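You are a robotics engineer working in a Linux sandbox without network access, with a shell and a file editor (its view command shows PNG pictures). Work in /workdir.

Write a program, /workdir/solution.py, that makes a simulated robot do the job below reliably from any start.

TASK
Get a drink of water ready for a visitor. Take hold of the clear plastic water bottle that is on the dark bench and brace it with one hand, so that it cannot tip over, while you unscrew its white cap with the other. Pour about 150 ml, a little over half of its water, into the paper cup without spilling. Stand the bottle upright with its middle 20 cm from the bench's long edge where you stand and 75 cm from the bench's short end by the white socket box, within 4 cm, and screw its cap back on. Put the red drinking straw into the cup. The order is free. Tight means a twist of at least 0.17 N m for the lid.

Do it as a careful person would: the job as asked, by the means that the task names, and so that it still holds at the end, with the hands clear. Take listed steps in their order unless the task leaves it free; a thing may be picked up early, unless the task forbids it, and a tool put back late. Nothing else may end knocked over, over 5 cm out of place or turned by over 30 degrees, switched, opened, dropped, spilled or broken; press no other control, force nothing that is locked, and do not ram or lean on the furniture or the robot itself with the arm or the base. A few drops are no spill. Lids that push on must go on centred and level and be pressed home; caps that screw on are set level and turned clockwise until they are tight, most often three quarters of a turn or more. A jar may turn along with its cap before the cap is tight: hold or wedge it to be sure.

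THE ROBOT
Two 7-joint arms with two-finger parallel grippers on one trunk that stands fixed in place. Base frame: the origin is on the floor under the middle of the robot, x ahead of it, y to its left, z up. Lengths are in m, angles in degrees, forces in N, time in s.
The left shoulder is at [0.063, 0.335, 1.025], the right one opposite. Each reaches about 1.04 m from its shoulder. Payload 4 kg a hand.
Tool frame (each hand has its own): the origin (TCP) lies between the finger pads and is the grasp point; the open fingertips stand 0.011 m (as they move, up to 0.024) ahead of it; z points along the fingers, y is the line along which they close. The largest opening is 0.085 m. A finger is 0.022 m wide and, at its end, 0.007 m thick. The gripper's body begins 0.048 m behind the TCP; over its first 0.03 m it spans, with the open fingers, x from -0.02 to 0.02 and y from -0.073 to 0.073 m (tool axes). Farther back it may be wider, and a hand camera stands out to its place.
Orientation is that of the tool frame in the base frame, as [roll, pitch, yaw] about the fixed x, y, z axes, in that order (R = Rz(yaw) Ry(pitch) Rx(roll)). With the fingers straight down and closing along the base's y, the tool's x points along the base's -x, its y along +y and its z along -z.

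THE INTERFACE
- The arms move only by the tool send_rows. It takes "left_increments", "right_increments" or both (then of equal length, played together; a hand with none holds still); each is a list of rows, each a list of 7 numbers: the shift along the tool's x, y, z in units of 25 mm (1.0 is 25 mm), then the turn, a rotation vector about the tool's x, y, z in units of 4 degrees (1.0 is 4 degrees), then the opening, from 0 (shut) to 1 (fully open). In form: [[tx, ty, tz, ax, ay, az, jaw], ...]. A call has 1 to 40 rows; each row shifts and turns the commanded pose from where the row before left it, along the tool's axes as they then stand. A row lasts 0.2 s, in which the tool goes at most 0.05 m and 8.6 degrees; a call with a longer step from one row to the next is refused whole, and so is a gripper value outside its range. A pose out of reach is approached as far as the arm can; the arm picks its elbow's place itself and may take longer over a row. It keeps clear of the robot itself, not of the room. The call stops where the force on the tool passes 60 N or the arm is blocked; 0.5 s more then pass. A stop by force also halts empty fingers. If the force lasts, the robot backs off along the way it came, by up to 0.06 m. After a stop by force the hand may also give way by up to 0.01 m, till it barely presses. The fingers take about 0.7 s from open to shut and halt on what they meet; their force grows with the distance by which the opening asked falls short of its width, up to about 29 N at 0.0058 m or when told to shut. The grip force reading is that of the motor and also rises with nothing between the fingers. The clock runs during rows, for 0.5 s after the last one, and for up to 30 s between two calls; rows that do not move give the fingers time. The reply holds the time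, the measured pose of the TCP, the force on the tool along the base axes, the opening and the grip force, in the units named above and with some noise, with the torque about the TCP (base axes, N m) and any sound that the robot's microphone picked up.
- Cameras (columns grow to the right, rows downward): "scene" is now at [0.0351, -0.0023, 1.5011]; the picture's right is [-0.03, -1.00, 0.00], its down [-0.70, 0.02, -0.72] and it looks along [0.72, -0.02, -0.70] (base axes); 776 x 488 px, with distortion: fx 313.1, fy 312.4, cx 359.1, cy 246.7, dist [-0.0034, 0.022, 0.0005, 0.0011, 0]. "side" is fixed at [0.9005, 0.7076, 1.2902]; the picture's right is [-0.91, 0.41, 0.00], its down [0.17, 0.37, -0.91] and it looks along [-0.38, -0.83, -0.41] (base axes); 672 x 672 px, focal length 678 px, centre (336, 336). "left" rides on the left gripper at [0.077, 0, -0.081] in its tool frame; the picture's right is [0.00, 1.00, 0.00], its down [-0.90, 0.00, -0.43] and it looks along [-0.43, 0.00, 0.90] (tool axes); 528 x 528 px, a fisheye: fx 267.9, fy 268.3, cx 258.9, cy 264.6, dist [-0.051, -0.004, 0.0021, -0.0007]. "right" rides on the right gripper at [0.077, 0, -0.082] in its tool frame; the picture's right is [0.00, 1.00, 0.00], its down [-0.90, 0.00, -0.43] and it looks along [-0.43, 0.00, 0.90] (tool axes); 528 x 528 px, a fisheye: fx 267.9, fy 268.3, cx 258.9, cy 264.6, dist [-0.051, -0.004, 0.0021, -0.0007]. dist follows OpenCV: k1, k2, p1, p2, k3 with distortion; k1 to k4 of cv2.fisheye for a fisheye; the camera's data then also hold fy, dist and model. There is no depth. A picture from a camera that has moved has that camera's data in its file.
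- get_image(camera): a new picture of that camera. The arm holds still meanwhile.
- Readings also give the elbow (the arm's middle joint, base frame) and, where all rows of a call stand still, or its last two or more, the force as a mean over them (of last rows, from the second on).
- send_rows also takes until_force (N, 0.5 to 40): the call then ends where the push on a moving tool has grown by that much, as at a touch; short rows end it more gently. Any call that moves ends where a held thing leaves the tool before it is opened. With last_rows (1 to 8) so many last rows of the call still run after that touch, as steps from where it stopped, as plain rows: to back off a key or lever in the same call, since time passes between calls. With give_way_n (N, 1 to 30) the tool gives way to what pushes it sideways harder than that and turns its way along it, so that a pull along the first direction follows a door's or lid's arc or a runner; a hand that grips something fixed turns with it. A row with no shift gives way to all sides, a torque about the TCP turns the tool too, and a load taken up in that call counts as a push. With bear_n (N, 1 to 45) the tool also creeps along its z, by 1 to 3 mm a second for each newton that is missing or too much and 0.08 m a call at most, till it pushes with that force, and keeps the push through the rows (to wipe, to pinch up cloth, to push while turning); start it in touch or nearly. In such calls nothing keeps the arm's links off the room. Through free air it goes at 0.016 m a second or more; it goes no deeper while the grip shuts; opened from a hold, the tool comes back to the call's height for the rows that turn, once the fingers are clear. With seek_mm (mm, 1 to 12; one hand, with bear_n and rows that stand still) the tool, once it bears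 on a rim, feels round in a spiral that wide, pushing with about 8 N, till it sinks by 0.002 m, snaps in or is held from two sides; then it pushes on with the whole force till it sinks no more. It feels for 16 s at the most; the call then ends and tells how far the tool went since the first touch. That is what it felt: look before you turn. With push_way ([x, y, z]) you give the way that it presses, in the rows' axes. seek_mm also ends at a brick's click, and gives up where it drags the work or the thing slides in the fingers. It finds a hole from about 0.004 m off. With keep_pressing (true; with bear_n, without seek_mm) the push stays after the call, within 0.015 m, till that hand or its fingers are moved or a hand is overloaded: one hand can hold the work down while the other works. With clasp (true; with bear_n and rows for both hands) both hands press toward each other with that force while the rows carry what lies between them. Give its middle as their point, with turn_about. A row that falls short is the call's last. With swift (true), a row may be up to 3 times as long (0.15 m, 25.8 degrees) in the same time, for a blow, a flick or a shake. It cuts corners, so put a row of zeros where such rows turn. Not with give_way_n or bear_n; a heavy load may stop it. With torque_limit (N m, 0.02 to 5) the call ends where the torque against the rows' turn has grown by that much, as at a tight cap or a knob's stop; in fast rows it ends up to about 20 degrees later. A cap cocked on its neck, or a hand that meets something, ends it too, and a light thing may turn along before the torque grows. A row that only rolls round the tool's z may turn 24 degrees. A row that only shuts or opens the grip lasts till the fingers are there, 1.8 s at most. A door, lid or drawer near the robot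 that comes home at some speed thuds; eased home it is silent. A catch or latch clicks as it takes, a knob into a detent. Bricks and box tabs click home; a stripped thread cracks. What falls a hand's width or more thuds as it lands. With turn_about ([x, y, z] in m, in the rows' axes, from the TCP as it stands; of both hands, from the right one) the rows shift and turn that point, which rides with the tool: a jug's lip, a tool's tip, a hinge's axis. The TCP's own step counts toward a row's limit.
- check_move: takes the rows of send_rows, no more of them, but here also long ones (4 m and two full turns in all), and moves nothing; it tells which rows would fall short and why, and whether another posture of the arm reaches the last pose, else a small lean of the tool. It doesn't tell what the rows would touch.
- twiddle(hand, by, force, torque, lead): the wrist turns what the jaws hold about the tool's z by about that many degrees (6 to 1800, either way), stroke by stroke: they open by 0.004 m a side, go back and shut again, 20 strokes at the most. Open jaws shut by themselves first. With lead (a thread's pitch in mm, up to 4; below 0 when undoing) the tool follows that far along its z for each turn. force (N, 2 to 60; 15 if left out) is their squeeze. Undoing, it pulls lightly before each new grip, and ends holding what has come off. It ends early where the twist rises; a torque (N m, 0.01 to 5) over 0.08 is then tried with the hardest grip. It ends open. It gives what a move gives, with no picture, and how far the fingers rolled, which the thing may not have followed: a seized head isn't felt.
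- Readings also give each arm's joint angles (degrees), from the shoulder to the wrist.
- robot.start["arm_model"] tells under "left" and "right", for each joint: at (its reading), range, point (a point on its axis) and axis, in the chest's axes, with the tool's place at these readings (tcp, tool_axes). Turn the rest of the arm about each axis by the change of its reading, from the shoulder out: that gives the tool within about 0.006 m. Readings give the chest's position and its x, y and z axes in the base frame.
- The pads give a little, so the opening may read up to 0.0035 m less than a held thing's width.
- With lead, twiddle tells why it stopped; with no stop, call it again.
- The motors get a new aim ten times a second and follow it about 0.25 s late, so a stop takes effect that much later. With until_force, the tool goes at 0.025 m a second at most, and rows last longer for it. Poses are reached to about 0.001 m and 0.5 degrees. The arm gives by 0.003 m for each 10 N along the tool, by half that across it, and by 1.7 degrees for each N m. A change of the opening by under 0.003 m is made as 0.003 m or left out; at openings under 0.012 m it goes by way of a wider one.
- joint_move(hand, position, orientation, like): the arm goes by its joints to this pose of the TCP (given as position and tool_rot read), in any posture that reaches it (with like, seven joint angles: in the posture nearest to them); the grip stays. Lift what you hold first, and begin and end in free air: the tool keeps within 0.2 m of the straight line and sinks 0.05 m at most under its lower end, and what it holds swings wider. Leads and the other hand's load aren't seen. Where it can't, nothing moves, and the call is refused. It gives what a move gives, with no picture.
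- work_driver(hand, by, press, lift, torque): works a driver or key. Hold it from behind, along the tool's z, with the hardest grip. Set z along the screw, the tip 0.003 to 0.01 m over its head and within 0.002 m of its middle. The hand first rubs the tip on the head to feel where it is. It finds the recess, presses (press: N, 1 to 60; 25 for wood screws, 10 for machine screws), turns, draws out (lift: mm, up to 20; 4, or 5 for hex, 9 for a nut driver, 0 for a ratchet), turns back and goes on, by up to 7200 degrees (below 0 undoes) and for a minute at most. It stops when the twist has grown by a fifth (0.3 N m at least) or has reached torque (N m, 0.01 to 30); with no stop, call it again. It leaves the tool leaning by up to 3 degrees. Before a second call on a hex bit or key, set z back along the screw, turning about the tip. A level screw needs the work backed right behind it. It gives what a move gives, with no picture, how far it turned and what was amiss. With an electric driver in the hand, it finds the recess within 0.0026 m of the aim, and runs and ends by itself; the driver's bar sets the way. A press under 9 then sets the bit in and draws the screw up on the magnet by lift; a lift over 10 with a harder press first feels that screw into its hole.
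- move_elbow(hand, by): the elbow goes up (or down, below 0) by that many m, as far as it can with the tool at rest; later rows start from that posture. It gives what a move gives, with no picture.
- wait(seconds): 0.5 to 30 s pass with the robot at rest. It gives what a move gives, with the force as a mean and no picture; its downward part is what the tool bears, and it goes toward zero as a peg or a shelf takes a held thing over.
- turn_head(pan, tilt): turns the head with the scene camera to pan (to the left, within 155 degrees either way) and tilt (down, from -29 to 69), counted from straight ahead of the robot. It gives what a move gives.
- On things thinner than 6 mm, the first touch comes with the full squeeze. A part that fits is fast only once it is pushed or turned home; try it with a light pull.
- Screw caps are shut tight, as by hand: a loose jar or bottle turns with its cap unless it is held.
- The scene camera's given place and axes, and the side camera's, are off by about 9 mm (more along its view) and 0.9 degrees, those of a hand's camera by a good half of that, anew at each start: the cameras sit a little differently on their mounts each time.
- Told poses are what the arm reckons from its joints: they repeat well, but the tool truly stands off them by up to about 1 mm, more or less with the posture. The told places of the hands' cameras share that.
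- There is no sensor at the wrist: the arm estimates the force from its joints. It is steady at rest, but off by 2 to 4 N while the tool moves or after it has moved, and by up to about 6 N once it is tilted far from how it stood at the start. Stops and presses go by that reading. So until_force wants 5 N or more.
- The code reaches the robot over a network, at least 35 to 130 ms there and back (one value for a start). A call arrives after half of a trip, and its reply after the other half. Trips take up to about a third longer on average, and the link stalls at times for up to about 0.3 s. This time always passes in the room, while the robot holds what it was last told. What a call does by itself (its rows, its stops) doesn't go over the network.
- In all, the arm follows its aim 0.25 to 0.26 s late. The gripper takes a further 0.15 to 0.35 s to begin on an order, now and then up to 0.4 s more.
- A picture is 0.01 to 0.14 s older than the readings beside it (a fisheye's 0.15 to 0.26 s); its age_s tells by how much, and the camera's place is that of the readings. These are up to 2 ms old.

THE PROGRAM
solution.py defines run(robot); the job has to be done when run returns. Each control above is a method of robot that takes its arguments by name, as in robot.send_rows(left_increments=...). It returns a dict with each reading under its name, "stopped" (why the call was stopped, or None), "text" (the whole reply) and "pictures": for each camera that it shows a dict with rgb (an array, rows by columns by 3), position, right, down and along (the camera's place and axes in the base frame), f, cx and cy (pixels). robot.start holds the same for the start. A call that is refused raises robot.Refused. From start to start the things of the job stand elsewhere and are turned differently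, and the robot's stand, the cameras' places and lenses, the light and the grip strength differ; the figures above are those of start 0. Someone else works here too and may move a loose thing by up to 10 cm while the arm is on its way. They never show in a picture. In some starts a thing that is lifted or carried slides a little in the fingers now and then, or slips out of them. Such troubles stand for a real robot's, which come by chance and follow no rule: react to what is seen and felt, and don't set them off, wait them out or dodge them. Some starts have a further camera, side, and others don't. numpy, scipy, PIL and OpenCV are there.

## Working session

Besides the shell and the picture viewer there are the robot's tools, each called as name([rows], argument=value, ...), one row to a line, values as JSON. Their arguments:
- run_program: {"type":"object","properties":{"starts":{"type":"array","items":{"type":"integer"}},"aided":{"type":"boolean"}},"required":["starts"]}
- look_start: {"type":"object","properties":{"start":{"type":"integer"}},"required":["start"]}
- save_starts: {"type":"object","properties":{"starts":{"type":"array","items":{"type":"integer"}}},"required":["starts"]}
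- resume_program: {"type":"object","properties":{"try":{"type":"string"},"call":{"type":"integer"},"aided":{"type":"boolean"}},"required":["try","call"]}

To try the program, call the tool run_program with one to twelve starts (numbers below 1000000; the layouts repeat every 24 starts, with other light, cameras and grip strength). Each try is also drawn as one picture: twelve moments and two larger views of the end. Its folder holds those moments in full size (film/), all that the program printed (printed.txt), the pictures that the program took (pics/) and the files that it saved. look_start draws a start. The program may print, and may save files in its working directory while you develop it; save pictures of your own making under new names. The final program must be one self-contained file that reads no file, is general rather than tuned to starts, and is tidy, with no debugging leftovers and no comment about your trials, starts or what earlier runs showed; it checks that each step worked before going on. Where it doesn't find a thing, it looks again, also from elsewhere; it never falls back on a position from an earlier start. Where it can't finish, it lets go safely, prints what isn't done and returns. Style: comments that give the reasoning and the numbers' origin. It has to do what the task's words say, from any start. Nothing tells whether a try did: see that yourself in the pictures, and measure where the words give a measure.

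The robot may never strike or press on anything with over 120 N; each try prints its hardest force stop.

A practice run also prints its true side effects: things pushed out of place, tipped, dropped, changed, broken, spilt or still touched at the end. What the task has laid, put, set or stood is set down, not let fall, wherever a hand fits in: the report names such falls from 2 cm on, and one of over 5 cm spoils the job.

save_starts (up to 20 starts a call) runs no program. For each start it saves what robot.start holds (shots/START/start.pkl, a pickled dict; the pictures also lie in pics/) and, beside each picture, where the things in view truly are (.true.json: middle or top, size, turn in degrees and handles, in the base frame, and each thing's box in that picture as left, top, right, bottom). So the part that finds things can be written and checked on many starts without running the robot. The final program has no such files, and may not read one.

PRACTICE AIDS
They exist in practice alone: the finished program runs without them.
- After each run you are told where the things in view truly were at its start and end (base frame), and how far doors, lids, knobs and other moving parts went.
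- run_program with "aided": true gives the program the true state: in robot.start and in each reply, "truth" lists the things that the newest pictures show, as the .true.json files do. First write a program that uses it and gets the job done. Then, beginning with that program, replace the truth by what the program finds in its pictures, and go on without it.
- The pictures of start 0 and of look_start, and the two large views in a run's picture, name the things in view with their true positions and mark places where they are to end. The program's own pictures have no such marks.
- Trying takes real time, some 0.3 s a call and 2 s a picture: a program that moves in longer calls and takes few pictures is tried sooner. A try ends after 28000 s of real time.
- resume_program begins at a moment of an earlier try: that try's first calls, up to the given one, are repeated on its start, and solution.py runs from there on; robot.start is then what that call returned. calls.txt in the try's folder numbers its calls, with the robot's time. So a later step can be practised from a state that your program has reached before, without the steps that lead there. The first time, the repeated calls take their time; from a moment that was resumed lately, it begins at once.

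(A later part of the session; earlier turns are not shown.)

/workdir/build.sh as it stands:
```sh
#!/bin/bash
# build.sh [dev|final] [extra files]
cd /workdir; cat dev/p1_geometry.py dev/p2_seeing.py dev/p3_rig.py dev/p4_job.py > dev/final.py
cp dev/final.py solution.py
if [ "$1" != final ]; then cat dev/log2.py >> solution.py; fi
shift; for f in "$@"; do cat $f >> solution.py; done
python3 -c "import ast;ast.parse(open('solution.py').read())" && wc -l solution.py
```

```bash
cd /workdir && ./build.sh dev && ls && cat dev/troubles.py dev/lab.py dev/ds.py
```

```text
1218 solution.py
build.sh
crop.py
dev
mont.py
pics
runs
shots
solution.py
start0
summ.py
v
import sys; sys.path.insert(0,'/workdir/dev')
from ds import *
from scipy.spatial.transform import Rotation
import itertools
def pose(now,h): return np.array(now[h+'_position']),Rotation.from_euler('xyz',now[h+'_tool_rot'],degrees=True).as_matrix()
A=load(sys.argv[1])
for run,S in itertools.groupby(A,key=lambda s:s['run']):
    S=list(S); last={}; out=[]
    for s in S:
        for name,hand,lo,hi in (('water bottle','right',0.04,0.068),('lid','left',0.02,0.036),('drinking straw','left',0.001,0.0075),('paper cup',None,0,0)):
            if name not in s['fresh']: continue
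            c=np.array(s['truth'][name]['centre']); held=hand and lo<s['now'][hand+'_grip_width']<hi
            if name=='lid' and not held: last.pop(name,None); continue
            if held: p,R=pose(s['now'],hand); c=R.T@(c-p)
            if name in last and last[name][0]==held and np.linalg.norm(c-last[name][1])>0.005:
                out.append('%s %s #%d %s d=%s tilt %s'%(name[-6:],'SLID' if held else 'MOVED',s['i'],s['tag'],np.round((c-last[name][1])*1000).astype(int),s['truth'][name]['tilt']))
            last[name]=(held,c)
    L=open('/workdir/runs/'+run+'/log.txt').read() if glob.glob('/workdir/runs/'+run+'/log.txt') else ''
    for l in L.split('\n'):
        if 'heard' in l or 'out of reach' in l: out.append(l[:22].strip()+' '+l[l.find(' w ')+15:][:90])
    print(run,'; '.join(out))
import sys,time,itertools; sys.path.insert(0,'/workdir/dev')
from ds import *
exec(open('/workdir/dev/final.py').read())
np.set_printoptions(precision=4, suppress=True, linewidth=200)
def tool(s,h=None):
    h=h or s['cam']; n=s['now']
    return np.array(n[h+'_position']),Rotation.from_euler('xyz',n[h+'_tool_rot'],degrees=True).as_matrix()
def T(s,name): return np.array(s['truth'][name]['centre'])
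def draw(im,view,pts,col=(255,0,0),sc=1,r=0):
    u,v=view.pixels(np.asarray(pts).reshape(-1,3))
    for a,b in zip(u,v):
        if a>=0: cv2.circle(im,(int(round((a+0.5)*sc-0.5)),int(round((b+0.5)*sc-0.5))),r,col,-1)
def starts():
    out=[]
    for k in range(40):
        st=pickle.load(open('/workdir/shots/%d/start.pkl'%k,'rb'))
        for cam in ('left','right'):
            out.append((k,cam,st['pictures'][cam],(np.array(st[cam+'_position']),Rotation.from_euler('xyz',st[cam+'_tool_rot'],degrees=True).as_matrix()),st[cam+'_grip_width']))
    return out
import os
_CF='/workdir/dev/cal.pkl'
CAL=pickle.load(open(_CF,'rb')) if os.path.exists(_CF) else {}
def views(spec,tags=None,cam=None):
    A=load(spec); out=[]; new=False
    for s in A:
        if s['tag'].endswith('survey') and not s['tag'].startswith('straw') and s['cam']!='scene' and (s['run'],s['cam']) not in CAL:
            CAL[s['run'],s['cam']]=calibrate(pic(s),tool(s)); new=True
    if new: pickle.dump(CAL,open(_CF,'wb'))
    for s in A:
        if s['cam']=='scene' or (cam and s['cam']!=cam): continue
        if tags and not any(s['tag']==t or (t.endswith('*') and s['tag'].startswith(t[:-1])) or t in s['tag'].split('<') for t in tags.split()): continue
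        yield s,View(pic(s),tool(s),*CAL[s['run'],s['cam']][:2])
def crop(v,point,half,size=240,im=None):
    u,w=v.pixels(np.array(point)); im=v.rgb if im is None else im
    M=np.array([[2*half/size,0,u-half],[0,2*half/size,w-half]])
    return np.clip(cv2.warpAffine(im,M,(size,size),flags=cv2.INTER_CUBIC|cv2.WARP_INVERSE_MAP),0,255).astype(np.uint8)
def unroll(v,xy,r,hs,span=75,n=120):
    b=bearing(v.origin-at(xy,0)); a=np.radians(b+np.linspace(-span,span,n)); rr=np.broadcast_to(r,hs.shape)
    P=np.stack([xy[0]+rr[:,None]*np.cos(a),xy[1]+rr[:,None]*np.sin(a),BENCH_Z+hs[:,None]+0*a],-1)
    return np.nan_to_num(np.stack([v.read(v.rgb[...,c],P) for c in range(3)],-1))
import pickle,cv2,numpy as np,glob,sys
sys.path.insert(0,'/workdir')
from mont import montage
def dirs(spec):
    # '9:8' -> runs/009_start8 ; '9' -> all of run 9
    out=[]
    for part in str(spec).split(','):
        r,_,s=part.partition(':')
        out+=sorted(glob.glob('/workdir/runs/%03d_start%s'%(int(r),s or '*')),key=lambda d:int(d.split('start')[-1]))
    return out
def load(spec):
    A=[]
    for d in dirs(spec):
        try: S=pickle.load(open(d+'/shots.pkl','rb'))
        except FileNotFoundError: continue
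        for i,s in enumerate(S): s['run']=d.split('/')[-1]; s['i']=i; s['id']='%d:%s#%d'%(int(s['run'][:3]),s['run'].split('start')[-1],i)
        A+=S
    return A
def rgb(s): return cv2.imdecode(np.frombuffer(s['pic']['rgb'],np.uint8),1)[...,::-1].copy()
def pic(s): p=dict(s['pic']); p['rgb']=rgb(s); return p
def show(ims,cols,sc=1.0,labels=None,out='/workdir/v/a.png'):
    cv2.imwrite(out,montage([np.ascontiguousarray((i if i.ndim==3 else np.dstack([i]*3))[...,::-1]).astype(np.uint8) for i in ims],cols,sc,labels))
if __name__=='__main__':
    S=load(sys.argv[1]); cols=int(sys.argv[2]); sc=float(sys.argv[3]); sel=sys.argv[4:]
    T=[s for s in S if s['cam']!='scene' and (str(s['i']) in sel or s['tag'] in sel or s['tag']+'/'+s['cam'][0] in sel)]
    show([rgb(s) for s in T],cols,sc,['%s %s'%(s['id'],s['tag']) for s in T])
```

run_program(starts=[18,19,20,21,22,23,8], aided=true)

```text
start 18: the program ran to its end; ended at 331 s after 186 calls; force stops 0; side effects: none; picture: runs/016_start18/film.png
truly, at the start (base frame, m): water bottle middle [0.836, -0.102, 0.89], turned 141.0 degrees; paper cup middle [0.652, -0.322, 0.846], turned -152.0 degrees; demo bench top [0.99, 0.14, 0.79], turned -90.0 degrees; drinking straw middle [0.71, 0.187, 0.793], turned 0.0 degrees
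truly, at the end (base frame, m): water bottle middle [0.806, 0.207, 0.89], turned 169.0 degrees; paper cup middle [0.652, -0.322, 0.846], turned -152.0 degrees; demo bench top [0.99, 0.14, 0.79], turned -90.0 degrees; drinking straw middle [0.628, -0.302, 0.892], turned -127.0 degrees
truly, parts that move: button slides from 0 (shut) to 2 (open) mm: -0 at the start, -0 to -0 on the way, -0 at the end; turntable plate turns from 0 (shut) to 360 (open) degrees: 0 at the start, 0 to 0 on the way, 0 at the end; kitchen scale tare button slides from 0 (shut) to 2 (open) mm: -0 at the start, -0 to -0 on the way, -0 at the end
The drink is ready.

start 19: the program ran to its end; ended at 343 s after 186 calls; force stops 0; side effects: none; picture: runs/016_start19/film.png
truly, at the start (base frame, m): water bottle middle [0.908, -0.166, 0.89], turned -97.0 degrees; paper cup middle [0.641, -0.305, 0.846], turned 176.0 degrees; demo bench top [0.99, 0.09, 0.79], turned -90.0 degrees; drinking straw middle [0.71, 0.137, 0.793], turned 0.0 degrees
truly, at the end (base frame, m): water bottle middle [0.809, 0.149, 0.89], turned -74.0 degrees; paper cup middle [0.641, -0.305, 0.846], turned 176.0 degrees; demo bench top [0.99, 0.09, 0.79], turned -90.0 degrees; drinking straw middle [0.621, -0.33, 0.892], turned -130.0 degrees
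truly, parts that move: turntable plate turns from 0 (shut) to 360 (open) degrees: 0 at the start, 0 to 0 on the way, 0 at the end; button slides from 0 (shut) to 2 (open) mm: -0 at the start, -0 to -0 on the way, -0 at the end; kitchen scale tare button slides from 0 (shut) to 2 (open) mm: -0 at the start, -0 to -0 on the way, -0 at the end
The drink is ready.

start 20: the program ran to its end; ended at 354 s after 186 calls; force stops 0; side effects: none; picture: runs/016_start20/film.png
truly, at the start (base frame, m): water bottle middle [0.955, -0.125, 0.89], turned 151.0 degrees; paper cup middle [0.774, -0.247, 0.846], turned 120.0 degrees; demo bench top [1.04, 0.09, 0.79], turned -90.0 degrees; drinking straw middle [0.76, 0.137, 0.793], turned 0.0 degrees
truly, at the end (base frame, m): water bottle middle [0.855, 0.149, 0.89], turned -165.0 degrees; paper cup middle [0.774, -0.247, 0.846], turned 120.0 degrees; demo bench top [1.04, 0.09, 0.79], turned -90.0 degrees; drinking straw middle [0.755, -0.222, 0.892], turned -141.0 degrees; lid middle [0.855, 0.149, 0.988], turned -20.0 degrees; small checkered flag middle [0.984, -0.527, 0.937], turned 90.0 degrees
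truly, parts that move: button slides from 0 (shut) to 2 (open) mm: -0 at the start, -0 to -0 on the way, -0 at the end; kitchen scale tare button slides from 0 (shut) to 2 (open) mm: -0 at the start, -0 to -0 on the way, -0 at the end; turntable plate turns from 0 (shut) to 360 (open) degrees: 0 at the start, 0 to 0 on the way, 0 at the end
The drink is ready.

start 21: the program ran to its end; ended at 350 s after 191 calls; force stops 0; side effects: none; picture: runs/016_start21/film.png
truly, at the start (base frame, m): water bottle middle [0.839, -0.158, 0.89], turned -88.0 degrees; paper cup middle [0.895, -0.306, 0.846], turned -103.0 degrees; demo bench top [1.04, 0.04, 0.79], turned -90.0 degrees; drinking straw middle [0.76, 0.087, 0.793], turned 0.0 degrees
truly, at the end (base frame, m): water bottle middle [0.862, 0.102, 0.89], turned -77.0 degrees; paper cup middle [0.895, -0.306, 0.846], turned -103.0 degrees; demo bench top [1.04, 0.04, 0.79], turned -90.0 degrees; drinking straw middle [0.87, -0.287, 0.892], turned -128.0 degrees; small checkered flag middle [0.984, -0.577, 0.937], turned 90.0 degrees; flag cloth middle [1.026, -0.558, 0.968], its own corners [[0.985, -0.573, 0.949], [1.06, -0.535, 0.889], [1.067, -0.623, 0.94], [0.988, -0.57, 1.05]], 37% lying open; lid middle [0.862, 0.102, 0.988], turned -163.0 degrees; hex key middle [0.97, -0.08, 0.792], turned -10.0 degrees; button middle [1.047, -0.28, 0.811], slid to -0.0 (shut 0.0, open 0.002); sponge middle [0.96, -0.42, 0.806]; flag desk stand middle [0.98, -0.58, 0.806], turned -90.0 degrees; locating pin middle [0.998, 0.003, 0.845], turned -90.0 degrees; locating pin middle [0.998, 0.021, 0.845], turned -90.0 degrees; locating pin middle [0.998, 0.039, 0.845], turned -90.0 degrees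; pin block middle [0.98, 0.03, 0.803], turned -90.0 degrees
truly, parts that move: button slides from 0 (shut) to 2 (open) mm: -0 at the start, -0 to -0 on the way, -0 at the end; kitchen scale tare button slides from 0 (shut) to 2 (open) mm: -0 at the start, -0 to -0 on the way, -0 at the end; turntable plate turns from 0 (shut) to 360 (open) degrees: 0 at the start, 0 to 0 on the way, 0 at the end
The drink is ready.

start 22: the program ran to its end; ended at 326 s after 179 calls; force stops 0; side effects: none; picture: runs/016_start22/film.png
truly, at the start (base frame, m): water bottle middle [0.721, -0.06, 0.89], turned -89.0 degrees; paper cup middle [0.861, -0.228, 0.846], turned -76.0 degrees; demo bench top [1.04, 0.09, 0.79], turned -90.0 degrees; drinking straw middle [0.76, 0.137, 0.793], turned 0.0 degrees; lid middle [0.721, -0.06, 0.988], turned -89.0 degrees
truly, at the end (base frame, m): water bottle middle [0.862, 0.15, 0.89], turned -73.0 degrees; paper cup middle [0.861, -0.228, 0.846], turned -76.0 degrees; demo bench top [1.04, 0.09, 0.79], turned -90.0 degrees; drinking straw middle [0.839, -0.206, 0.892], turned -135.0 degrees; small checkered flag middle [0.984, -0.527, 0.937], turned 90.0 degrees; lid middle [0.862, 0.15, 0.989], turned -163.0 degrees; flag cloth middle [1.026, -0.508, 0.968], its own corners [[0.985, -0.523, 0.949], [1.06, -0.485, 0.889], [1.067, -0.573, 0.94], [0.988, -0.52, 1.05]], 37% lying open; hex key middle [0.97, -0.03, 0.792], turned -10.0 degrees; sponge middle [0.96, -0.37, 0.806]; button middle [1.047, -0.23, 0.811], slid to -0.0 (shut 0.0, open 0.002); flag desk stand middle [0.98, -0.53, 0.806], turned -90.0 degrees; locating pin middle [0.998, 0.053, 0.845], turned -90.0 degrees
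truly, parts that move: button slides from 0 (shut) to 2 (open) mm: -0 at the start, -0 to -0 on the way, -0 at the end; kitchen scale tare button slides from 0 (shut) to 2 (open) mm: -0 at the start, -0 to -0 on the way, -0 at the end; turntable plate turns from 0 (shut) to 360 (open) degrees: 0 at the start, 0 to 0 on the way, 0 at the end
The drink is ready.

start 23: the program ran to its end; ended at 321 s after 177 calls; force stops 0; side effects: none; picture: runs/016_start23/film.png
truly, at the start (base frame, m): water bottle middle [0.738, -0.051, 0.89], turned 114.0 degrees; paper cup middle [0.859, -0.204, 0.846], turned 26.0 degrees; demo bench top [1.04, 0.09, 0.79], turned -90.0 degrees; drinking straw middle [0.76, 0.137, 0.793], turned 0.0 degrees; lid middle [0.738, -0.051, 0.988], turned 114.0 degrees
truly, at the end (base frame, m): water bottle middle [0.86, 0.153, 0.89], turned 135.0 degrees; paper cup middle [0.859, -0.204, 0.846], turned 26.0 degrees; demo bench top [1.04, 0.09, 0.79], turned -90.0 degrees; drinking straw middle [0.887, -0.189, 0.892], turned -131.0 degrees; lid middle [0.86, 0.153, 0.988], turned 45.0 degrees; small checkered flag middle [0.984, -0.527, 0.937], turned 90.0 degrees; flag cloth middle [1.026, -0.508, 0.968], its own corners [[0.985, -0.523, 0.949], [1.06, -0.485, 0.889], [1.067, -0.573, 0.94], [0.988, -0.52, 1.05]], 37% lying open; sponge middle [0.96, -0.37, 0.806]; hex key middle [0.97, -0.03, 0.792], turned -10.0 degrees; locating pin middle [0.998, 0.053, 0.845], turned -90.0 degrees; flag desk stand middle [0.98, -0.53, 0.806], turned -90.0 degrees; locating pin middle [0.998, 0.071, 0.845], turned -90.0 degrees
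truly, parts that move: kitchen scale tare button slides from 0 (shut) to 2 (open) mm: -0 at the start, -0 to -0 on the way, -0 at the end; button slides from 0 (shut) to 2 (open) mm: -0 at the start, -0 to -0 on the way, -0 at the end; turntable plate turns from 0 (shut) to 360 (open) degrees: 0 at the start, 0 to 0 on the way, 0 at the end
The drink is ready.

start 8: the program ran to its end; ended at 343 s after 176 calls; force stops 0; side effects: none; picture: runs/016_start8/film.png
truly, at the start (base frame, m): water bottle middle [0.637, 0.039, 0.89], turned 71.0 degrees; paper cup middle [0.693, -0.074, 0.846], turned 175.0 degrees; demo bench top [0.99, 0.09, 0.79], turned -90.0 degrees; drinking straw middle [0.71, 0.137, 0.793], turned 0.0 degrees; lid middle [0.637, 0.039, 0.988], turned 71.0 degrees
truly, at the end (base frame, m): water bottle middle [0.808, 0.154, 0.89], turned 107.0 degrees; paper cup middle [0.693, -0.074, 0.846], turned 175.0 degrees; demo bench top [0.99, 0.09, 0.79], turned -90.0 degrees; drinking straw middle [0.665, -0.088, 0.892], turned -117.0 degrees; lid middle [0.808, 0.154, 0.989], turned -135.0 degrees
truly, parts that move: kitchen scale tare button slides from 0 (shut) to 2 (open) mm: -0 at the start, -0 to -0 on the way, -0 at the end
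The drink is ready.
```

View /workdir/runs/016_start8/film.png

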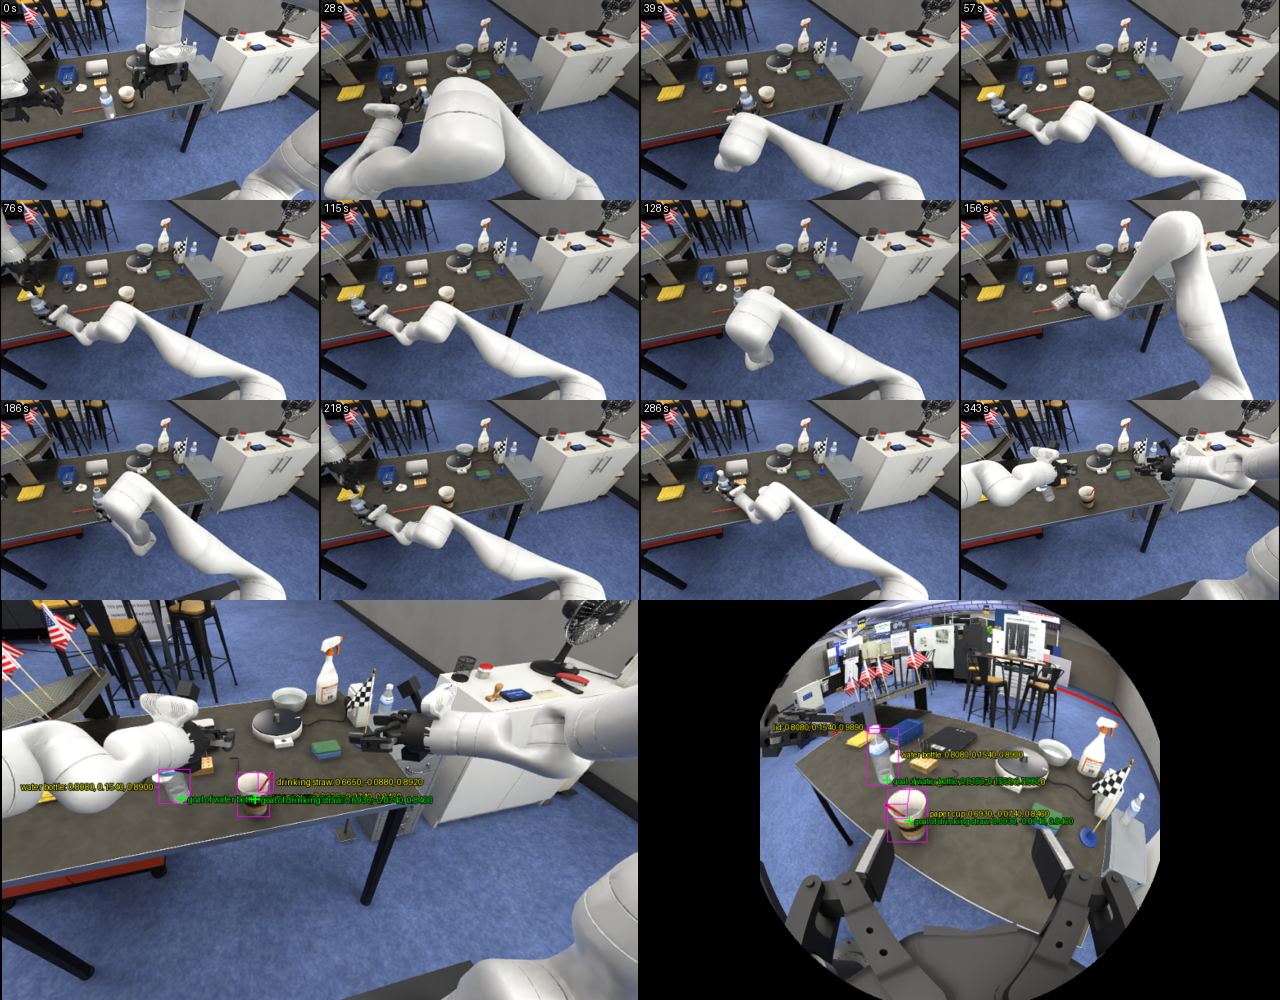

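```bash
cd /workdir && python3 dev/troubles.py 16; for d in runs/016_start*; do echo $d; grep -E "water_in_cup|twidd|held_straw" $d/log.txt | cut -c1-260 | sed -e 's/q \[.*\] F/F/' ; done | head -120
```

```text
016_start8 bottle SLID #7 check_hold<carry<brace_bottle<open_bottle d=[-5  0 -1] tilt 0; bottle SLID #19 check_hold<gauge_cup<pour d=[-6  0  0] tilt 74; lid SLID #42 pick_straw<put_straw d=[-101  -80 -207] tilt 0
016_start18 bottle SLID #33 check_hold<carry<brace_bottle<close_bottle d=[-7  0 -1] tilt 5; lid SLID #46 pick_straw<put_straw d=[ -96  -84 -211] tilt 0
016_start19 lid SLID #46 pick_straw<put_straw d=[ -98  -81 -207] tilt 0
016_start20 bottle SLID #40 check_hold<carry<stand_bottle d=[ 2  0 -6] tilt 1; lid SLID #46 pick_straw<put_straw d=[ -99  -86 -208] tilt 0
016_start21 bottle SLID #32 check_hold<carry<brace_bottle<close_bottle d=[-6 -1 -1] tilt 2; bottle SLID #40 check_hold<carry<stand_bottle d=[-8 -1 -1] tilt 3; lid SLID #47 pick_straw<put_straw d=[ -94  -69 -210] tilt 0
016_start22 lid SLID #43 pick_straw<put_straw d=[-100  -74 -209] tilt 0
016_start23 lid SLID #43 pick_straw<put_straw d=[ -93  -72 -211] tilt 0
runs/016_start18
 56 106.8 twidd l twist_off [0.6743, 0.3617, 1.013] F [-0.2, -3.3, 0.8] w 0.0312 38.7 fingers rolled: -350.0 | strokes: 3 | stopped: it has come off its thread and is still held
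      > water_in_cup None
      > water_in_cup None
      > water_in_cup None
      > water_in_cup None
      > water_in_cup None
      > water_in_cup 43.79247626672213
      > water_in_cup 82.94013538785093
      > water_in_cup 119.40107533060898
      > water_in_cup 148.26943346438458
      > water_in_cup 154.20279611851998
142 257.2 twidd l close_bottle [0.6806, 0.368, 1.0048] F [-0.7, 0.3, 1.1] w 0.0464 0.0 fingers rolled: 251.0 | strokes: 4 | stopped: the twist at the wrist rose to the torque asked for
      > held_straw (([-0.1463,  0.    ,  0.0885]), ([-0.9063,  0.    ,  0.4226]))
runs/016_start19
 56 107.8 twidd l twist_off [0.6784, 0.3607, 1.0118] F [-0.3, 1.1, -1.4] w 0.0312 32.5 fingers rolled: -350.0 | strokes: 3 | stopped: it has come off its thread and is still held
      > water_in_cup None
      > water_in_cup None
      > water_in_cup None
      > water_in_cup None
      > water_in_cup None
      > water_in_cup 45.434039058899955
      > water_in_cup 90.04967806589393
      > water_in_cup 132.7082934642485
      > water_in_cup 148.26943346438458
      > water_in_cup 150.24125857580842
142 271.5 twidd l close_bottle [0.6789, 0.3617, 1.0081] F [-1.2, 1.5, 0.3] w 0.0465 0.1 fingers rolled: 440.0 | strokes: 5 | stopped: the twist at the wrist rose to the torque asked for
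      > held_straw (([-0.1463,  0.    ,  0.0932]), ([-0.9047,  0.    ,  0.4261]))
runs/016_start20
 56 112.5 twidd l twist_off [0.7081, 0.3596, 1.0125] F [0.3, 0.1, -1.9] w 0.0312 26.7 fingers rolled: -350.0 | strokes: 3 | stopped: it has come off its thread and is still held
      > water_in_cup None
      > water_in_cup None
      > water_in_cup None
      > water_in_cup None
      > water_in_cup 13.624025820772129
      > water_in_cup 47.08103975632399
      > water_in_cup 82.94013538785093
      > water_in_cup 128.87697344869872
      > water_in_cup 150.24125857580842
      > water_in_cup 156.19252653385482
142 279.6 twidd l close_bottle [0.705, 0.3587, 1.0129] F [-0.6, 0.3, 1.1] w 0.0476 0.1 fingers rolled: 430.0 | strokes: 5 | stopped: the twist at the wrist rose to the torque asked for
      > held_straw (([-0.1427,  0.    ,  0.0915]), ([-0.9079,  0.    ,  0.4191]))
runs/016_start21
 53 109.5 twidd l twist_off [0.7073, 0.3618, 1.012] F [-0.6, -0.5, -1.1] w 0.0312 28.7 fingers rolled: -350.0 | strokes: 3 | stopped: it has come off its thread and is still held
      > water_in_cup None
      > water_in_cup None
      > water_in_cup None
      > water_in_cup None
      > water_in_cup None
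      > water_in_cup 50.39139083500498
      > water_in_cup 86.48359929924851
      > water_in_cup 132.7082934642485
      > water_in_cup 144.3436256012829
      > water_in_cup 150.24125857580842
142 269.9 twidd l close_bottle [0.7071, 0.3639, 0.9999] F [-0.1, -0.4, -0.4] w 0.0464 0.0 fingers rolled: 250.0 | strokes: 4 | stopped: the twist at the wrist rose to the torque asked for
      > held_straw (([-0.1464,  0.    ,  0.093 ]), ([-0.9079,  0.    ,  0.4191]))
runs/016_start22
 50 105.1 twidd l twist_off [0.7088, 0.3624, 1.0123] F [-1.4, -0.6, -1.4] w 0.0312 31.1 fingers rolled: -350.0 | strokes: 3 | stopped: it has come off its thread and is still held
      > water_in_cup None
      > water_in_cup None
      > water_in_cup None
      > water_in_cup None
      > water_in_cup 10.559888869115609
      > water_in_cup 48.73348735101781
      > water_in_cup 88.26380732965346
      > water_in_cup 123.17392492297108
      > water_in_cup 148.26943346438458
      > water_in_cup 154.20279611851998
133 252.4 twidd l close_bottle [0.7083, 0.3625, 1.0039] F [-1.0, -0.7, -0.7] w 0.0463 0.1 fingers rolled: 250.0 | strokes: 4 | stopped: the twist at the wrist rose to the torque asked for
      > held_straw (([-0.1457,  0.    ,  0.0944]), ([-0.9079,  0.    ,  0.4191]))
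runs/016_start23
 50 103.2 twidd l twist_off [0.7074, 0.3625, 1.0123] F [2.4, -1.4, 1.0] w 0.0312 40.9 fingers rolled: -350.0 | strokes: 3 | stopped: it has come off its thread and is still held
      > water_in_cup None
      > water_in_cup None
      > water_in_cup None
      > water_in_cup None
      > water_in_cup None
      > water_in_cup 48.73348735101781
      > water_in_cup 84.70904498265556
      > water_in_cup 123.17392492297108
      > water_in_cup 146.3035588035506
      > water_in_cup 152.2190431298457
133 250.6 twidd l close_bottle [0.7067, 0.3613, 1.0037] F [1.0, -1.7, 0.3] w 0.0464 0.0 fingers rolled: 250.0 | strokes: 4 | stopped: the twist at the wrist rose to the torque asked for
      > held_straw (([-0.1482,  0.    ,  0.0938]), ([-0.9096,  0.    ,  0.4156]))
runs/016_start8
 50 107.5 twidd l twist_off [0.6761, 0.363, 1.0123] F [-0.3, -0.2, 0.1] w 0.0313 27.5 fingers rolled: -350.0 | strokes: 3 | stopped: it has come off its thread and is still held
      > water_in_cup None
      > water_in_cup None
      > water_in_cup None
      > water_in_cup None
      > water_in_cup None
      > water_in_cup 27.673954888299612
      > water_in_cup 72.44471342325936
      > water_in_cup 111.92509105253147
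      > water_in_cup 140.44154760435202
      > water_in_cup 150.24125857580842
130 268.5 twidd l close_bottle [0.6783, 0.3653, 1.0001] F [-0.1, -1.1, -0.2] w 0.0459 0.0 fingers rolled: 415.0 | strokes: 5 | stopped: the twist at the wrist rose to the torque asked for
      > held_straw (([-0.1428,  0.    ,  0.0911]), ([-0.9096,  0.    ,  0.4156]))
```

run_program(starts=[48,49,50,51,52,53,54,55,57,58,59,60], aided=true)

```text
start 48: the program ran to its end; ended at 338 s after 179 calls; force stops 0; side effects: none; picture: runs/017_start48/film.png
truly, at the start (base frame, m): water bottle middle [0.845, -0.024, 0.89], turned -137.0 degrees; paper cup middle [0.771, -0.191, 0.846], turned -167.0 degrees; demo bench top [1.04, 0.09, 0.79], turned -90.0 degrees; drinking straw middle [0.76, 0.137, 0.793], turned 0.0 degrees
truly, at the end (base frame, m): water bottle middle [0.859, 0.156, 0.89], turned -105.0 degrees; paper cup middle [0.771, -0.191, 0.846], turned -167.0 degrees; demo bench top [1.04, 0.09, 0.79], turned -90.0 degrees; drinking straw middle [0.747, -0.17, 0.892], turned -142.0 degrees; lid middle [0.859, 0.156, 0.989], turned 156.0 degrees; small checkered flag middle [0.984, -0.527, 0.937], turned 90.0 degrees
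truly, parts that move: turntable plate turns from 0 (shut) to 360 (open) degrees: 0 at the start, 0 to 0 on the way, 0 at the end; button slides from 0 (shut) to 2 (open) mm: -0 at the start, -0 to -0 on the way, -0 at the end; kitchen scale tare button slides from 0 (shut) to 2 (open) mm: -0 at the start, -0 to -0 on the way, -0 at the end
The drink is ready.

start 49: the program ran to its end; ended at 351 s after 186 calls; force stops 0; side effects: none; picture: runs/017_start49/film.png
truly, at the start (base frame, m): water bottle middle [0.827, -0.113, 0.89], turned 122.0 degrees; paper cup middle [0.784, -0.327, 0.846], turned 17.0 degrees; demo bench top [1.04, 0.04, 0.79], turned -90.0 degrees; drinking straw middle [0.76, 0.087, 0.793], turned 0.0 degrees
truly, at the end (base frame, m): water bottle middle [0.856, 0.101, 0.89], turned 132.0 degrees; paper cup middle [0.784, -0.327, 0.846], turned 17.0 degrees; demo bench top [1.04, 0.04, 0.79], turned -90.0 degrees; drinking straw middle [0.763, -0.304, 0.892], turned -136.0 degrees; lid middle [0.856, 0.101, 0.989], turned -60.0 degrees; small checkered flag middle [0.984, -0.577, 0.937], turned 90.0 degrees
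truly, parts that move: button slides from 0 (shut) to 2 (open) mm: -0 at the start, -0 to -0 on the way, -0 at the end; kitchen scale tare button slides from 0 (shut) to 2 (open) mm: -0 at the start, -0 to -0 on the way, -0 at the end; turntable plate turns from 0 (shut) to 360 (open) degrees: 0 at the start, 0 to 0 on the way, 0 at the end
The drink is ready.

start 50: the program ran to its end; ended at 344 s after 183 calls; force stops 0; side effects: none; picture: runs/017_start50/film.png
truly, at the start (base frame, m): water bottle middle [0.816, -0.132, 0.89], turned 70.0 degrees; paper cup middle [0.798, -0.246, 0.846], turned 115.0 degrees; demo bench top [0.99, 0.09, 0.79], turned -90.0 degrees; drinking straw middle [0.71, 0.137, 0.793], turned 0.0 degrees
truly, at the end (base frame, m): water bottle middle [0.809, 0.154, 0.89], turned 106.0 degrees; paper cup middle [0.798, -0.246, 0.846], turned 114.0 degrees; demo bench top [0.99, 0.09, 0.79], turned -90.0 degrees; drinking straw middle [0.771, -0.23, 0.892], turned -118.0 degrees; small checkered flag middle [0.934, -0.527, 0.937], turned 90.0 degrees; lid middle [0.809, 0.154, 0.989], turned -141.0 degrees; flag cloth middle [0.976, -0.508, 0.968], its own corners [[0.935, -0.523, 0.949], [1.01, -0.485, 0.889], [1.017, -0.573, 0.94], [0.938, -0.52, 1.05]], 37% lying open; hex key middle [0.92, -0.03, 0.792], turned -10.0 degrees; sponge middle [0.91, -0.37, 0.806]
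truly, parts that move: kitchen scale tare button slides from 0 (shut) to 2 (open) mm: -0 at the start, -0 to -0 on the way, -0 at the end; turntable plate turns from 0 (shut) to 360 (open) degrees: 0 at the start, 0 to 0 on the way, 0 at the end; button slides from 0 (shut) to 2 (open) mm: -0 at the start, -0 to -0 on the way, -0 at the end
The drink is ready.

start 51: the program ran to its end; ended at 327 s after 183 calls; force stops 0; side effects: none; picture: runs/017_start51/film.png
truly, at the start (base frame, m): water bottle middle [0.876, -0.09, 0.89], turned 39.0 degrees; paper cup middle [0.727, -0.3, 0.846], turned -119.0 degrees; demo bench top [1.04, 0.14, 0.79], turned -90.0 degrees; drinking straw middle [0.76, 0.187, 0.793], turned 0.0 degrees
truly, at the end (base frame, m): water bottle middle [0.862, 0.202, 0.89], turned 49.0 degrees; paper cup middle [0.727, -0.3, 0.846], turned -119.0 degrees; demo bench top [1.04, 0.14, 0.79], turned -90.0 degrees; drinking straw middle [0.703, -0.278, 0.892], turned -128.0 degrees
truly, parts that move: button slides from 0 (shut) to 2 (open) mm: -0 at the start, -0 to -0 on the way, -0 at the end; turntable plate turns from 0 (shut) to 360 (open) degrees: 0 at the start, 0 to 0 on the way, 0 at the end; kitchen scale tare button slides from 0 (shut) to 2 (open) mm: -0 at the start, -0 to -0 on the way, -0 at the end
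The drink is ready.

start 52: the program ran to its end; ended at 347 s after 188 calls; force stops 0; side effects: none; picture: runs/017_start52/film.png
truly, at the start (base frame, m): water bottle middle [0.816, 0.084, 0.89], turned 113.0 degrees; paper cup middle [0.765, -0.273, 0.846], turned -148.0 degrees; demo bench top [0.99, 0.14, 0.79], turned -90.0 degrees; drinking straw middle [0.71, 0.187, 0.793], turned 0.0 degrees
truly, at the end (base frame, m): water bottle middle [0.807, 0.204, 0.89], turned 110.0 degrees; paper cup middle [0.765, -0.273, 0.846], turned -148.0 degrees; demo bench top [0.99, 0.14, 0.79], turned -90.0 degrees; drinking straw middle [0.74, -0.254, 0.892], turned -124.0 degrees; small checkered flag middle [0.934, -0.477, 0.937], turned 90.0 degrees; sponge middle [0.91, -0.32, 0.806]; flag cloth middle [0.976, -0.458, 0.968], its own corners [[0.935, -0.473, 0.949], [1.009, -0.435, 0.889], [1.016, -0.523, 0.94], [0.938, -0.47, 1.05]], 37% lying open; lid middle [0.807, 0.204, 0.988], turned 26.0 degrees
truly, parts that move: button slides from 0 (shut) to 2 (open) mm: -0 at the start, -0 to -0 on the way, -0 at the end; kitchen scale tare button slides from 0 (shut) to 2 (open) mm: -0 at the start, -0 to -0 on the way, -0 at the end; turntable plate turns from 0 (shut) to 360 (open) degrees: 0 at the start, 0 to 0 on the way, 0 at the end
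The drink is ready.

start 53: the program ran to its end; ended at 327 s after 182 calls; force stops 0; side effects: none; picture: runs/017_start53/film.png
truly, at the start (base frame, m): water bottle middle [0.745, -0.005, 0.89], turned 124.0 degrees; paper cup middle [0.661, -0.302, 0.846], turned 152.0 degrees; demo bench top [0.99, 0.14, 0.79], turned -90.0 degrees; drinking straw middle [0.71, 0.187, 0.793], turned 0.0 degrees; lid middle [0.745, -0.005, 0.988], turned 124.0 degrees
truly, at the end (base frame, m): water bottle middle [0.812, 0.2, 0.89], turned 139.0 degrees; paper cup middle [0.661, -0.302, 0.846], turned 152.0 degrees; demo bench top [0.99, 0.14, 0.79], turned -90.0 degrees; drinking straw middle [0.689, -0.287, 0.892], turned -130.0 degrees
truly, parts that move: button slides from 0 (shut) to 2 (open) mm: -0 at the start, -0 to -0 on the way, -0 at the end; kitchen scale tare button slides from 0 (shut) to 2 (open) mm: -0 at the start, -0 to -0 on the way, -0 at the end; turntable plate turns from 0 (shut) to 360 (open) degrees: 0 at the start, 0 to 0 on the way, 0 at the end
The drink is ready.

start 54: the program ran to its end; ended at 323 s after 177 calls; force stops 0; side effects: none; picture: runs/017_start54/film.png
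truly, at the start (base frame, m): water bottle middle [0.835, -0.051, 0.89], turned 26.0 degrees; paper cup middle [0.886, -0.216, 0.846], turned -136.0 degrees; demo bench top [1.04, 0.09, 0.79], turned -90.0 degrees; drinking straw middle [0.76, 0.137, 0.793], turned 0.0 degrees
truly, at the end (base frame, m): water bottle middle [0.862, 0.157, 0.89], turned 41.0 degrees; paper cup middle [0.886, -0.216, 0.846], turned -136.0 degrees; demo bench top [1.04, 0.09, 0.79], turned -90.0 degrees; drinking straw middle [0.862, -0.196, 0.892], turned -130.0 degrees; small checkered flag middle [0.984, -0.527, 0.937], turned 90.0 degrees; lid middle [0.862, 0.157, 0.989], turned -57.0 degrees; flag cloth middle [1.026, -0.509, 0.968], its own corners [[0.985, -0.523, 0.949], [1.059, -0.485, 0.889], [1.066, -0.573, 0.94], [0.988, -0.52, 1.05]], 37% lying open; hex key middle [0.97, -0.03, 0.792], turned -10.0 degrees; sponge middle [0.96, -0.37, 0.806]; locating pin middle [0.998, 0.053, 0.845], turned -90.0 degrees; locating pin middle [0.998, 0.071, 0.845], turned -90.0 degrees; button middle [1.047, -0.23, 0.811], slid to -0.0 (shut 0.0, open 0.002); flag desk stand middle [0.98, -0.53, 0.806], turned -90.0 degrees; locating pin middle [0.998, 0.089, 0.845], turned -90.0 degrees; pin block middle [0.98, 0.08, 0.803], turned -90.0 degrees; locating pin middle [0.998, 0.107, 0.845], turned -90.0 degrees
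truly, parts that move: button slides from 0 (shut) to 2 (open) mm: -0 at the start, -0 to -0 on the way, -0 at the end; kitchen scale tare button slides from 0 (shut) to 2 (open) mm: -0 at the start, -0 to -0 on the way, -0 at the end; turntable plate turns from 0 (shut) to 360 (open) degrees: 0 at the start, 0 to 0 on the way, 0 at the end
The drink is ready.

start 55: the program ran to its end; ended at 336 s after 191 calls; force stops 0; side effects: none; picture: runs/017_start55/film.png
truly, at the start (base frame, m): water bottle middle [0.928, -0.161, 0.89], turned -47.0 degrees; paper cup middle [0.891, -0.303, 0.846], turned 3.0 degrees; demo bench top [1.04, 0.04, 0.79], turned -90.0 degrees; drinking straw middle [0.76, 0.087, 0.793], turned 0.0 degrees
truly, at the end (base frame, m): water bottle middle [0.862, 0.099, 0.89], turned -18.0 degrees; paper cup middle [0.891, -0.303, 0.846], turned 3.0 degrees; demo bench top [1.04, 0.04, 0.79], turned -90.0 degrees; drinking straw middle [0.865, -0.285, 0.892], turned -128.0 degrees; small checkered flag middle [0.984, -0.577, 0.937], turned 90.0 degrees; flag cloth middle [1.026, -0.559, 0.968], its own corners [[0.985, -0.573, 0.949], [1.059, -0.535, 0.889], [1.066, -0.623, 0.94], [0.988, -0.57, 1.05]], 37% lying open; lid middle [0.862, 0.099, 0.988], turned -110.0 degrees; hex key middle [0.97, -0.08, 0.792], turned -10.0 degrees; sponge middle [0.96, -0.42, 0.806]; flag desk stand middle [0.98, -0.58, 0.806], turned -90.0 degrees; locating pin middle [0.998, 0.003, 0.845], turned -90.0 degrees; locating pin middle [0.998, 0.021, 0.845], turned -90.0 degrees; locating pin middle [0.998, 0.039, 0.845], turned -90.0 degrees; pin block middle [0.98, 0.03, 0.803], turned -90.0 degrees
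truly, parts that move: button slides from 0 (shut) to 2 (open) mm: -0 at the start, -0 to -0 on the way, -0 at the end; turntable plate turns from 0 (shut) to 360 (open) degrees: 0 at the start, 0 to 0 on the way, 0 at the end; kitchen scale tare button slides from 0 (shut) to 2 (open) mm: -0 at the start, -0 to -0 on the way, -0 at the end
The drink is ready.

start 57: the program ran to its end; ended at 340 s after 174 calls; force stops 0; side effects: none; picture: runs/017_start57/film.png
truly, at the start (base frame, m): water bottle middle [0.684, 0.033, 0.89], turned 89.0 degrees; paper cup middle [0.902, -0.117, 0.846], turned -163.0 degrees; demo bench top [1.04, 0.14, 0.79], turned -90.0 degrees; drinking straw middle [0.76, 0.187, 0.793], turned 0.0 degrees; lid middle [0.684, 0.033, 0.988], turned 89.0 degrees
truly, at the end (base frame, m): water bottle middle [0.867, 0.203, 0.89], turned 108.0 degrees; paper cup middle [0.902, -0.117, 0.846], turned -163.0 degrees; demo bench top [1.04, 0.14, 0.79], turned -90.0 degrees; drinking straw middle [0.871, -0.11, 0.892], turned -110.0 degrees; small checkered flag middle [0.984, -0.477, 0.937], turned 90.0 degrees; lid middle [0.867, 0.203, 0.988], turned -137.0 degrees; flag cloth middle [1.026, -0.459, 0.968], its own corners [[0.985, -0.473, 0.949], [1.059, -0.435, 0.889], [1.066, -0.523, 0.94], [0.988, -0.47, 1.05]], 37% lying open; sponge middle [0.96, -0.32, 0.806]; hex key middle [0.97, 0.02, 0.792], turned -10.0 degrees; locating pin middle [0.998, 0.103, 0.845], turned -90.0 degrees; flag desk stand middle [0.98, -0.48, 0.806], turned -90.0 degrees; locating pin middle [0.998, 0.121, 0.845], turned -90.0 degrees; locating pin middle [0.998, 0.139, 0.845], turned -90.0 degrees; pin block middle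 [0.98, 0.13, 0.803], turned -90.0 degrees; locating pin middle [0.998, 0.157, 0.845], turned -90.0 degrees
truly, parts that move: kitchen scale tare button slides from 0 (shut) to 2 (open) mm: -0 at the start, -0 to -0 on the way, -0 at the end; button slides from 0 (shut) to 2 (open) mm: -0 at the start, -0 to -0 on the way, -0 at the end; turntable plate turns from 0 (shut) to 360 (open) degrees: 0 at the start, 0 to 0 on the way, 0 at the end
The drink is ready.

start 58: the program ran to its end; ended at 341 s after 183 calls; force stops 0; side effects: none; picture: runs/017_start58/film.png
truly, at the start (base frame, m): water bottle middle [0.724, -0.061, 0.89], turned 72.0 degrees; paper cup middle [0.793, -0.354, 0.846], turned -104.0 degrees; demo bench top [1.04, 0.09, 0.79], turned -90.0 degrees; drinking straw middle [0.76, 0.137, 0.793], turned 0.0 degrees; lid middle [0.724, -0.061, 0.988], turned 72.0 degrees
truly, at the end (base frame, m): water bottle middle [0.864, 0.155, 0.89], turned 91.0 degrees; paper cup middle [0.793, -0.354, 0.846], turned -104.0 degrees; demo bench top [1.04, 0.09, 0.79], turned -90.0 degrees; drinking straw middle [0.771, -0.331, 0.892], turned -130.0 degrees; small checkered flag middle [0.984, -0.527, 0.937], turned 90.0 degrees; sponge middle [0.96, -0.37, 0.806]; flag cloth middle [1.026, -0.509, 0.968], its own corners [[0.985, -0.523, 0.949], [1.059, -0.485, 0.889], [1.066, -0.573, 0.94], [0.988, -0.52, 1.05]], 37% lying open
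truly, parts that move: button slides from 0 (shut) to 2 (open) mm: -0 at the start, -0 to -0 on the way, -0 at the end; kitchen scale tare button slides from 0 (shut) to 2 (open) mm: -0 at the start, -0 to -0 on the way, -0 at the end; turntable plate turns from 0 (shut) to 360 (open) degrees: 0 at the start, 0 to 0 on the way, 0 at the end
The drink is ready.

start 59: the program ran to its end; ended at 358 s after 194 calls; force stops 0; side effects: none; picture: runs/017_start59/film.png
truly, at the start (base frame, m): water bottle middle [0.876, -0.149, 0.89], turned -96.0 degrees; paper cup middle [0.7, -0.326, 0.846], turned -15.0 degrees; demo bench top [0.99, 0.09, 0.79], turned -90.0 degrees; drinking straw middle [0.71, 0.137, 0.793], turned 0.0 degrees
truly, at the end (base frame, m): water bottle middle [0.806, 0.147, 0.89], turned -75.0 degrees; paper cup middle [0.7, -0.326, 0.846], turned -15.0 degrees; demo bench top [0.99, 0.09, 0.79], turned -90.0 degrees; drinking straw middle [0.676, -0.305, 0.892], turned -123.0 degrees
truly, parts that move: button slides from 0 (shut) to 2 (open) mm: -0 at the start, -0 to -0 on the way, -0 at the end; turntable plate turns from 0 (shut) to 360 (open) degrees: 0 at the start, 0 to 0 on the way, 0 at the end; kitchen scale tare button slides from 0 (shut) to 2 (open) mm: -0 at the start, -0 to -0 on the way, -0 at the end
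The drink is ready.

start 60: the program ran to its end; ended at 343 s after 184 calls; force stops 0; side effects: straw broken; picture: runs/017_start60/film.png
truly, at the start (base frame, m): water bottle middle [0.874, 0.003, 0.89], turned -79.0 degrees; paper cup middle [0.733, -0.294, 0.846], turned -96.0 degrees; demo bench top [1.04, 0.09, 0.79], turned -90.0 degrees; drinking straw middle [0.76, 0.137, 0.793], turned 0.0 degrees
truly, at the end (base frame, m): water bottle middle [0.857, 0.152, 0.89], turned -74.0 degrees; paper cup middle [0.733, -0.294, 0.846], turned -96.0 degrees; demo bench top [1.04, 0.09, 0.79], turned -90.0 degrees; drinking straw middle [0.713, -0.27, 0.89], turned -142.0 degrees; lid middle [0.857, 0.152, 0.989], turned -159.0 degrees
truly, parts that move: kitchen scale tare button slides from 0 (shut) to 2 (open) mm: -0 at the start, -0 to -0 on the way, -0 at the end; button slides from 0 (shut) to 2 (open) mm: -0 at the start, -0 to -0 on the way, -0 at the end
The drink is ready.
```

```bash
cd /workdir && sed -i "s/if name=='lid' and not held/if name=='lid' and (not held or 'straw' in s['tag'])/" dev/troubles.py && python3 dev/troubles.py 17; grep -E "pick_straw|insert_straw" runs/017_start60/log.txt | sed -e 's/q \[.*\] F/F/' | cut -c1-230; echo; for d in runs/01[67]_start*; do echo $d $(grep -E "pick_straw" $d/log.txt | grep -v pic\ | sed -e 's/.* w //' | awk '{print $1"/"$2}' | tail -n +5 | tr '\n' ' '); done
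```

```text
017_start48 
017_start49 
017_start50 
017_start51 
017_start52 bottle SLID #40 check_hold<carry<stand_bottle d=[-5  0  0] tilt 3
017_start53 
017_start54 
017_start55 
017_start57 
017_start58 
017_start59 
017_start60 bottle SLID #33 check_hold<carry<brace_bottle<close_bottle d=[-5  0 -1] tilt 3
158 304.2 joint l pick_straw [0.6346, 0.1959, 1.1158] F [0.9, 0.0, -1.7] w 0.0504 0.0 
159 305.6 send_ l pick_straw [0.6343, 0.1954, 1.1163] F [1.6, -0.2, -2.0] w 0.0252 0.0 
161 pic 43 left pick_straw<put_straw tle[0.857, 0.152, 0.89]/0 cup[0.733, -0.294, 0.846]/0 raw[0.76, 0.137, 0.793]/90 lid[0.857, 0.152, 0.989]/0
162 310.1 send_ l pick_straw [0.7169, 0.1905, 0.8865] F [0.1, -0.1, -0.4] w 0.0252 0.0 
164 pic 44 left pick_straw<put_straw tle[0.857, 0.152, 0.89]/0 cup[0.733, -0.294, 0.846]/0 raw[0.76, 0.137, 0.793]/90 lid[0.857, 0.152, 0.989]/0
165 313.0 send_ l pick_straw [0.7582, 0.1897, 0.8282] F [0.0, 0.4, -0.1] w 0.0252 0.0 
166 315.2 send_ l pick_straw [0.7585, 0.1903, 0.815] F [-0.3, 0.5, 1.2] w 0.0252 0.0 stopped in row 7 (left hand): the force on the tool changed by as much as was asked; the commanded pose now lies on the row's line, as far along 
167 316.0 send_ l pick_straw [0.7582, 0.1899, 0.816] F [0.2, 0.2, -0.5] w 0.0252 0.1 
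168 317.6 send_ l pick_straw [0.7583, 0.1902, 0.8161] F [0.2, 0.3, -0.5] w 0.0068 0.0 
169 318.9 send_ l pick_straw [0.7583, 0.1902, 0.8161] F [0.1, 0.1, -0.4] w 0.0137 0.0 
170 319.9 send_ l pick_straw [0.7583, 0.1902, 0.8161] F [0.3, 0.2, -0.5] w 0.006 0.9 
171 321.1 send_ l pick_straw [0.7583, 0.1902, 0.8161] F [0.3, 0.1, -0.5] w 0.014 0.1 
172 322.3 send_ l pick_straw [0.7583, 0.1902, 0.8161] F [0.1, 0.1, -0.7] w 0.0029 19.3 
173 323.7 send_ l pick_straw [0.738, 0.1897, 0.846] F [1.1, -0.2, -1.0] w 0.0023 18.4 
174 326.7 send_ l pick_straw [0.6348, 0.1967, 1.1161] F [0.0, 0.1, -1.4] w 0.0023 18.5 
175 332.4 send_ l insert_straw [0.7178, -0.2753, 1.1149] F [-0.4, 1.5, -1.5] w 0.0023 18.5 
177 pic 45 right insert_straw<put_straw tle[0.857, 0.152, 0.89]/0 cup[0.733, -0.294, 0.846]/0 raw[0.735, -0.292, 1.064]/179
178 334.5 send_ l insert_straw [0.7177, -0.2734, 1.1161] F [0.2, 0.9, -1.8] w 0.0023 18.1 
179 337.1 send_ l insert_straw [0.7164, -0.2736, 0.9708] F [-1.1, 0.6, -2.2] w 0.0023 18.9 
180 338.5 send_ l insert_straw [0.7163, -0.2735, 0.9703] F [-1.1, 0.9, -2.2] w 0.04 0.2 
181 340.5 send_ l insert_straw [0.6702, -0.2301, 1.0203] F [-0.5, 0.5, -3.5] w 0.04 0.0 
182 342.1 send_ l insert_straw [0.6504, -0.2121, 1.1331] F [0.9, 0.3, -2.3] w 0.04 0.1 

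runs/016_start18 0.0252/0.0 0.0252/0.1 0.0056/2.8 0.0056/3.2 0.0056/3.5
runs/016_start19 0.0255/0.3 0.0255/0.0 0.0057/2.4 0.0057/1.9 0.0057/2.0
runs/016_start20 0.0255/0.1 0.0255/0.1 0.0057/1.2 0.0057/1.5 0.0057/1.5
runs/016_start21 0.0253/0.1 0.0253/0.1 0.0067/0.0 0.0136/0.0 0.0061/1.4 0.0061/1.1 0.0061/1.0
runs/016_start22 0.0252/0.0 0.0252/0.0 0.0068/0.0 0.0135/0.3 0.006/1.6 0.006/1.5 0.006/1.0
runs/016_start23 0.0257/0.4 0.0257/0.1 0.0051/3.5 0.0055/3.2 0.0055/3.1
runs/016_start8 0.0251/0.0 0.0251/0.0 0.0065/0.1 0.0136/0.0 0.0059/1.4 0.0059/2.0 0.0059/1.8
runs/017_start48 0.0252/0.0 0.0252/0.0 0.0065/0.0 0.0137/0.1 0.0056/1.8 0.0056/2.4 0.0056/2.0
runs/017_start49 0.0255/0.2 0.0252/0.1 0.0056/2.2 0.0056/2.1 0.0056/2.2
runs/017_start50 0.0256/0.3 0.0256/0.0 0.0056/2.1 0.0056/2.6 0.0056/1.9
runs/017_start51 0.0253/0.1 0.0253/0.0 0.0058/3.2 0.0058/3.3 0.0058/3.0
runs/017_start52 0.0252/0.0 0.0252/0.1 0.0067/0.1 0.0137/0.1 0.006/1.5 0.006/1.6 0.006/1.5
runs/017_start53 0.0248/0.1 0.0248/0.1 0.006/0.8 0.014/0.0 0.0065/1.3 0.0065/1.1 0.0065/0.4
runs/017_start54 0.0253/0.2 0.0255/0.0 0.0055/1.5 0.0055/2.0 0.0055/1.4
runs/017_start55 0.0251/0.0 0.0251/0.0 0.0065/0.0 0.0137/0.0 0.0057/1.7 0.0057/1.4 0.0057/1.4
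runs/017_start57 0.0256/0.1 0.0256/0.1 0.0058/2.6 0.0058/2.6 0.0058/2.7
runs/017_start58 0.0251/0.2 0.0251/0.1 0.0056/2.8 0.0056/2.6 0.0056/3.2
runs/017_start59 0.0253/0.0 0.0253/0.0 0.0065/0.1 0.0135/0.0 0.006/1.5 0.006/1.5 0.006/1.4
runs/017_start60 0.0252/0.0 0.0252/0.1 0.0068/0.0 0.0137/0.0 0.006/0.9 0.014/0.1 0.0029/19.3 0.0023/18.4 0.0023/18.5
```

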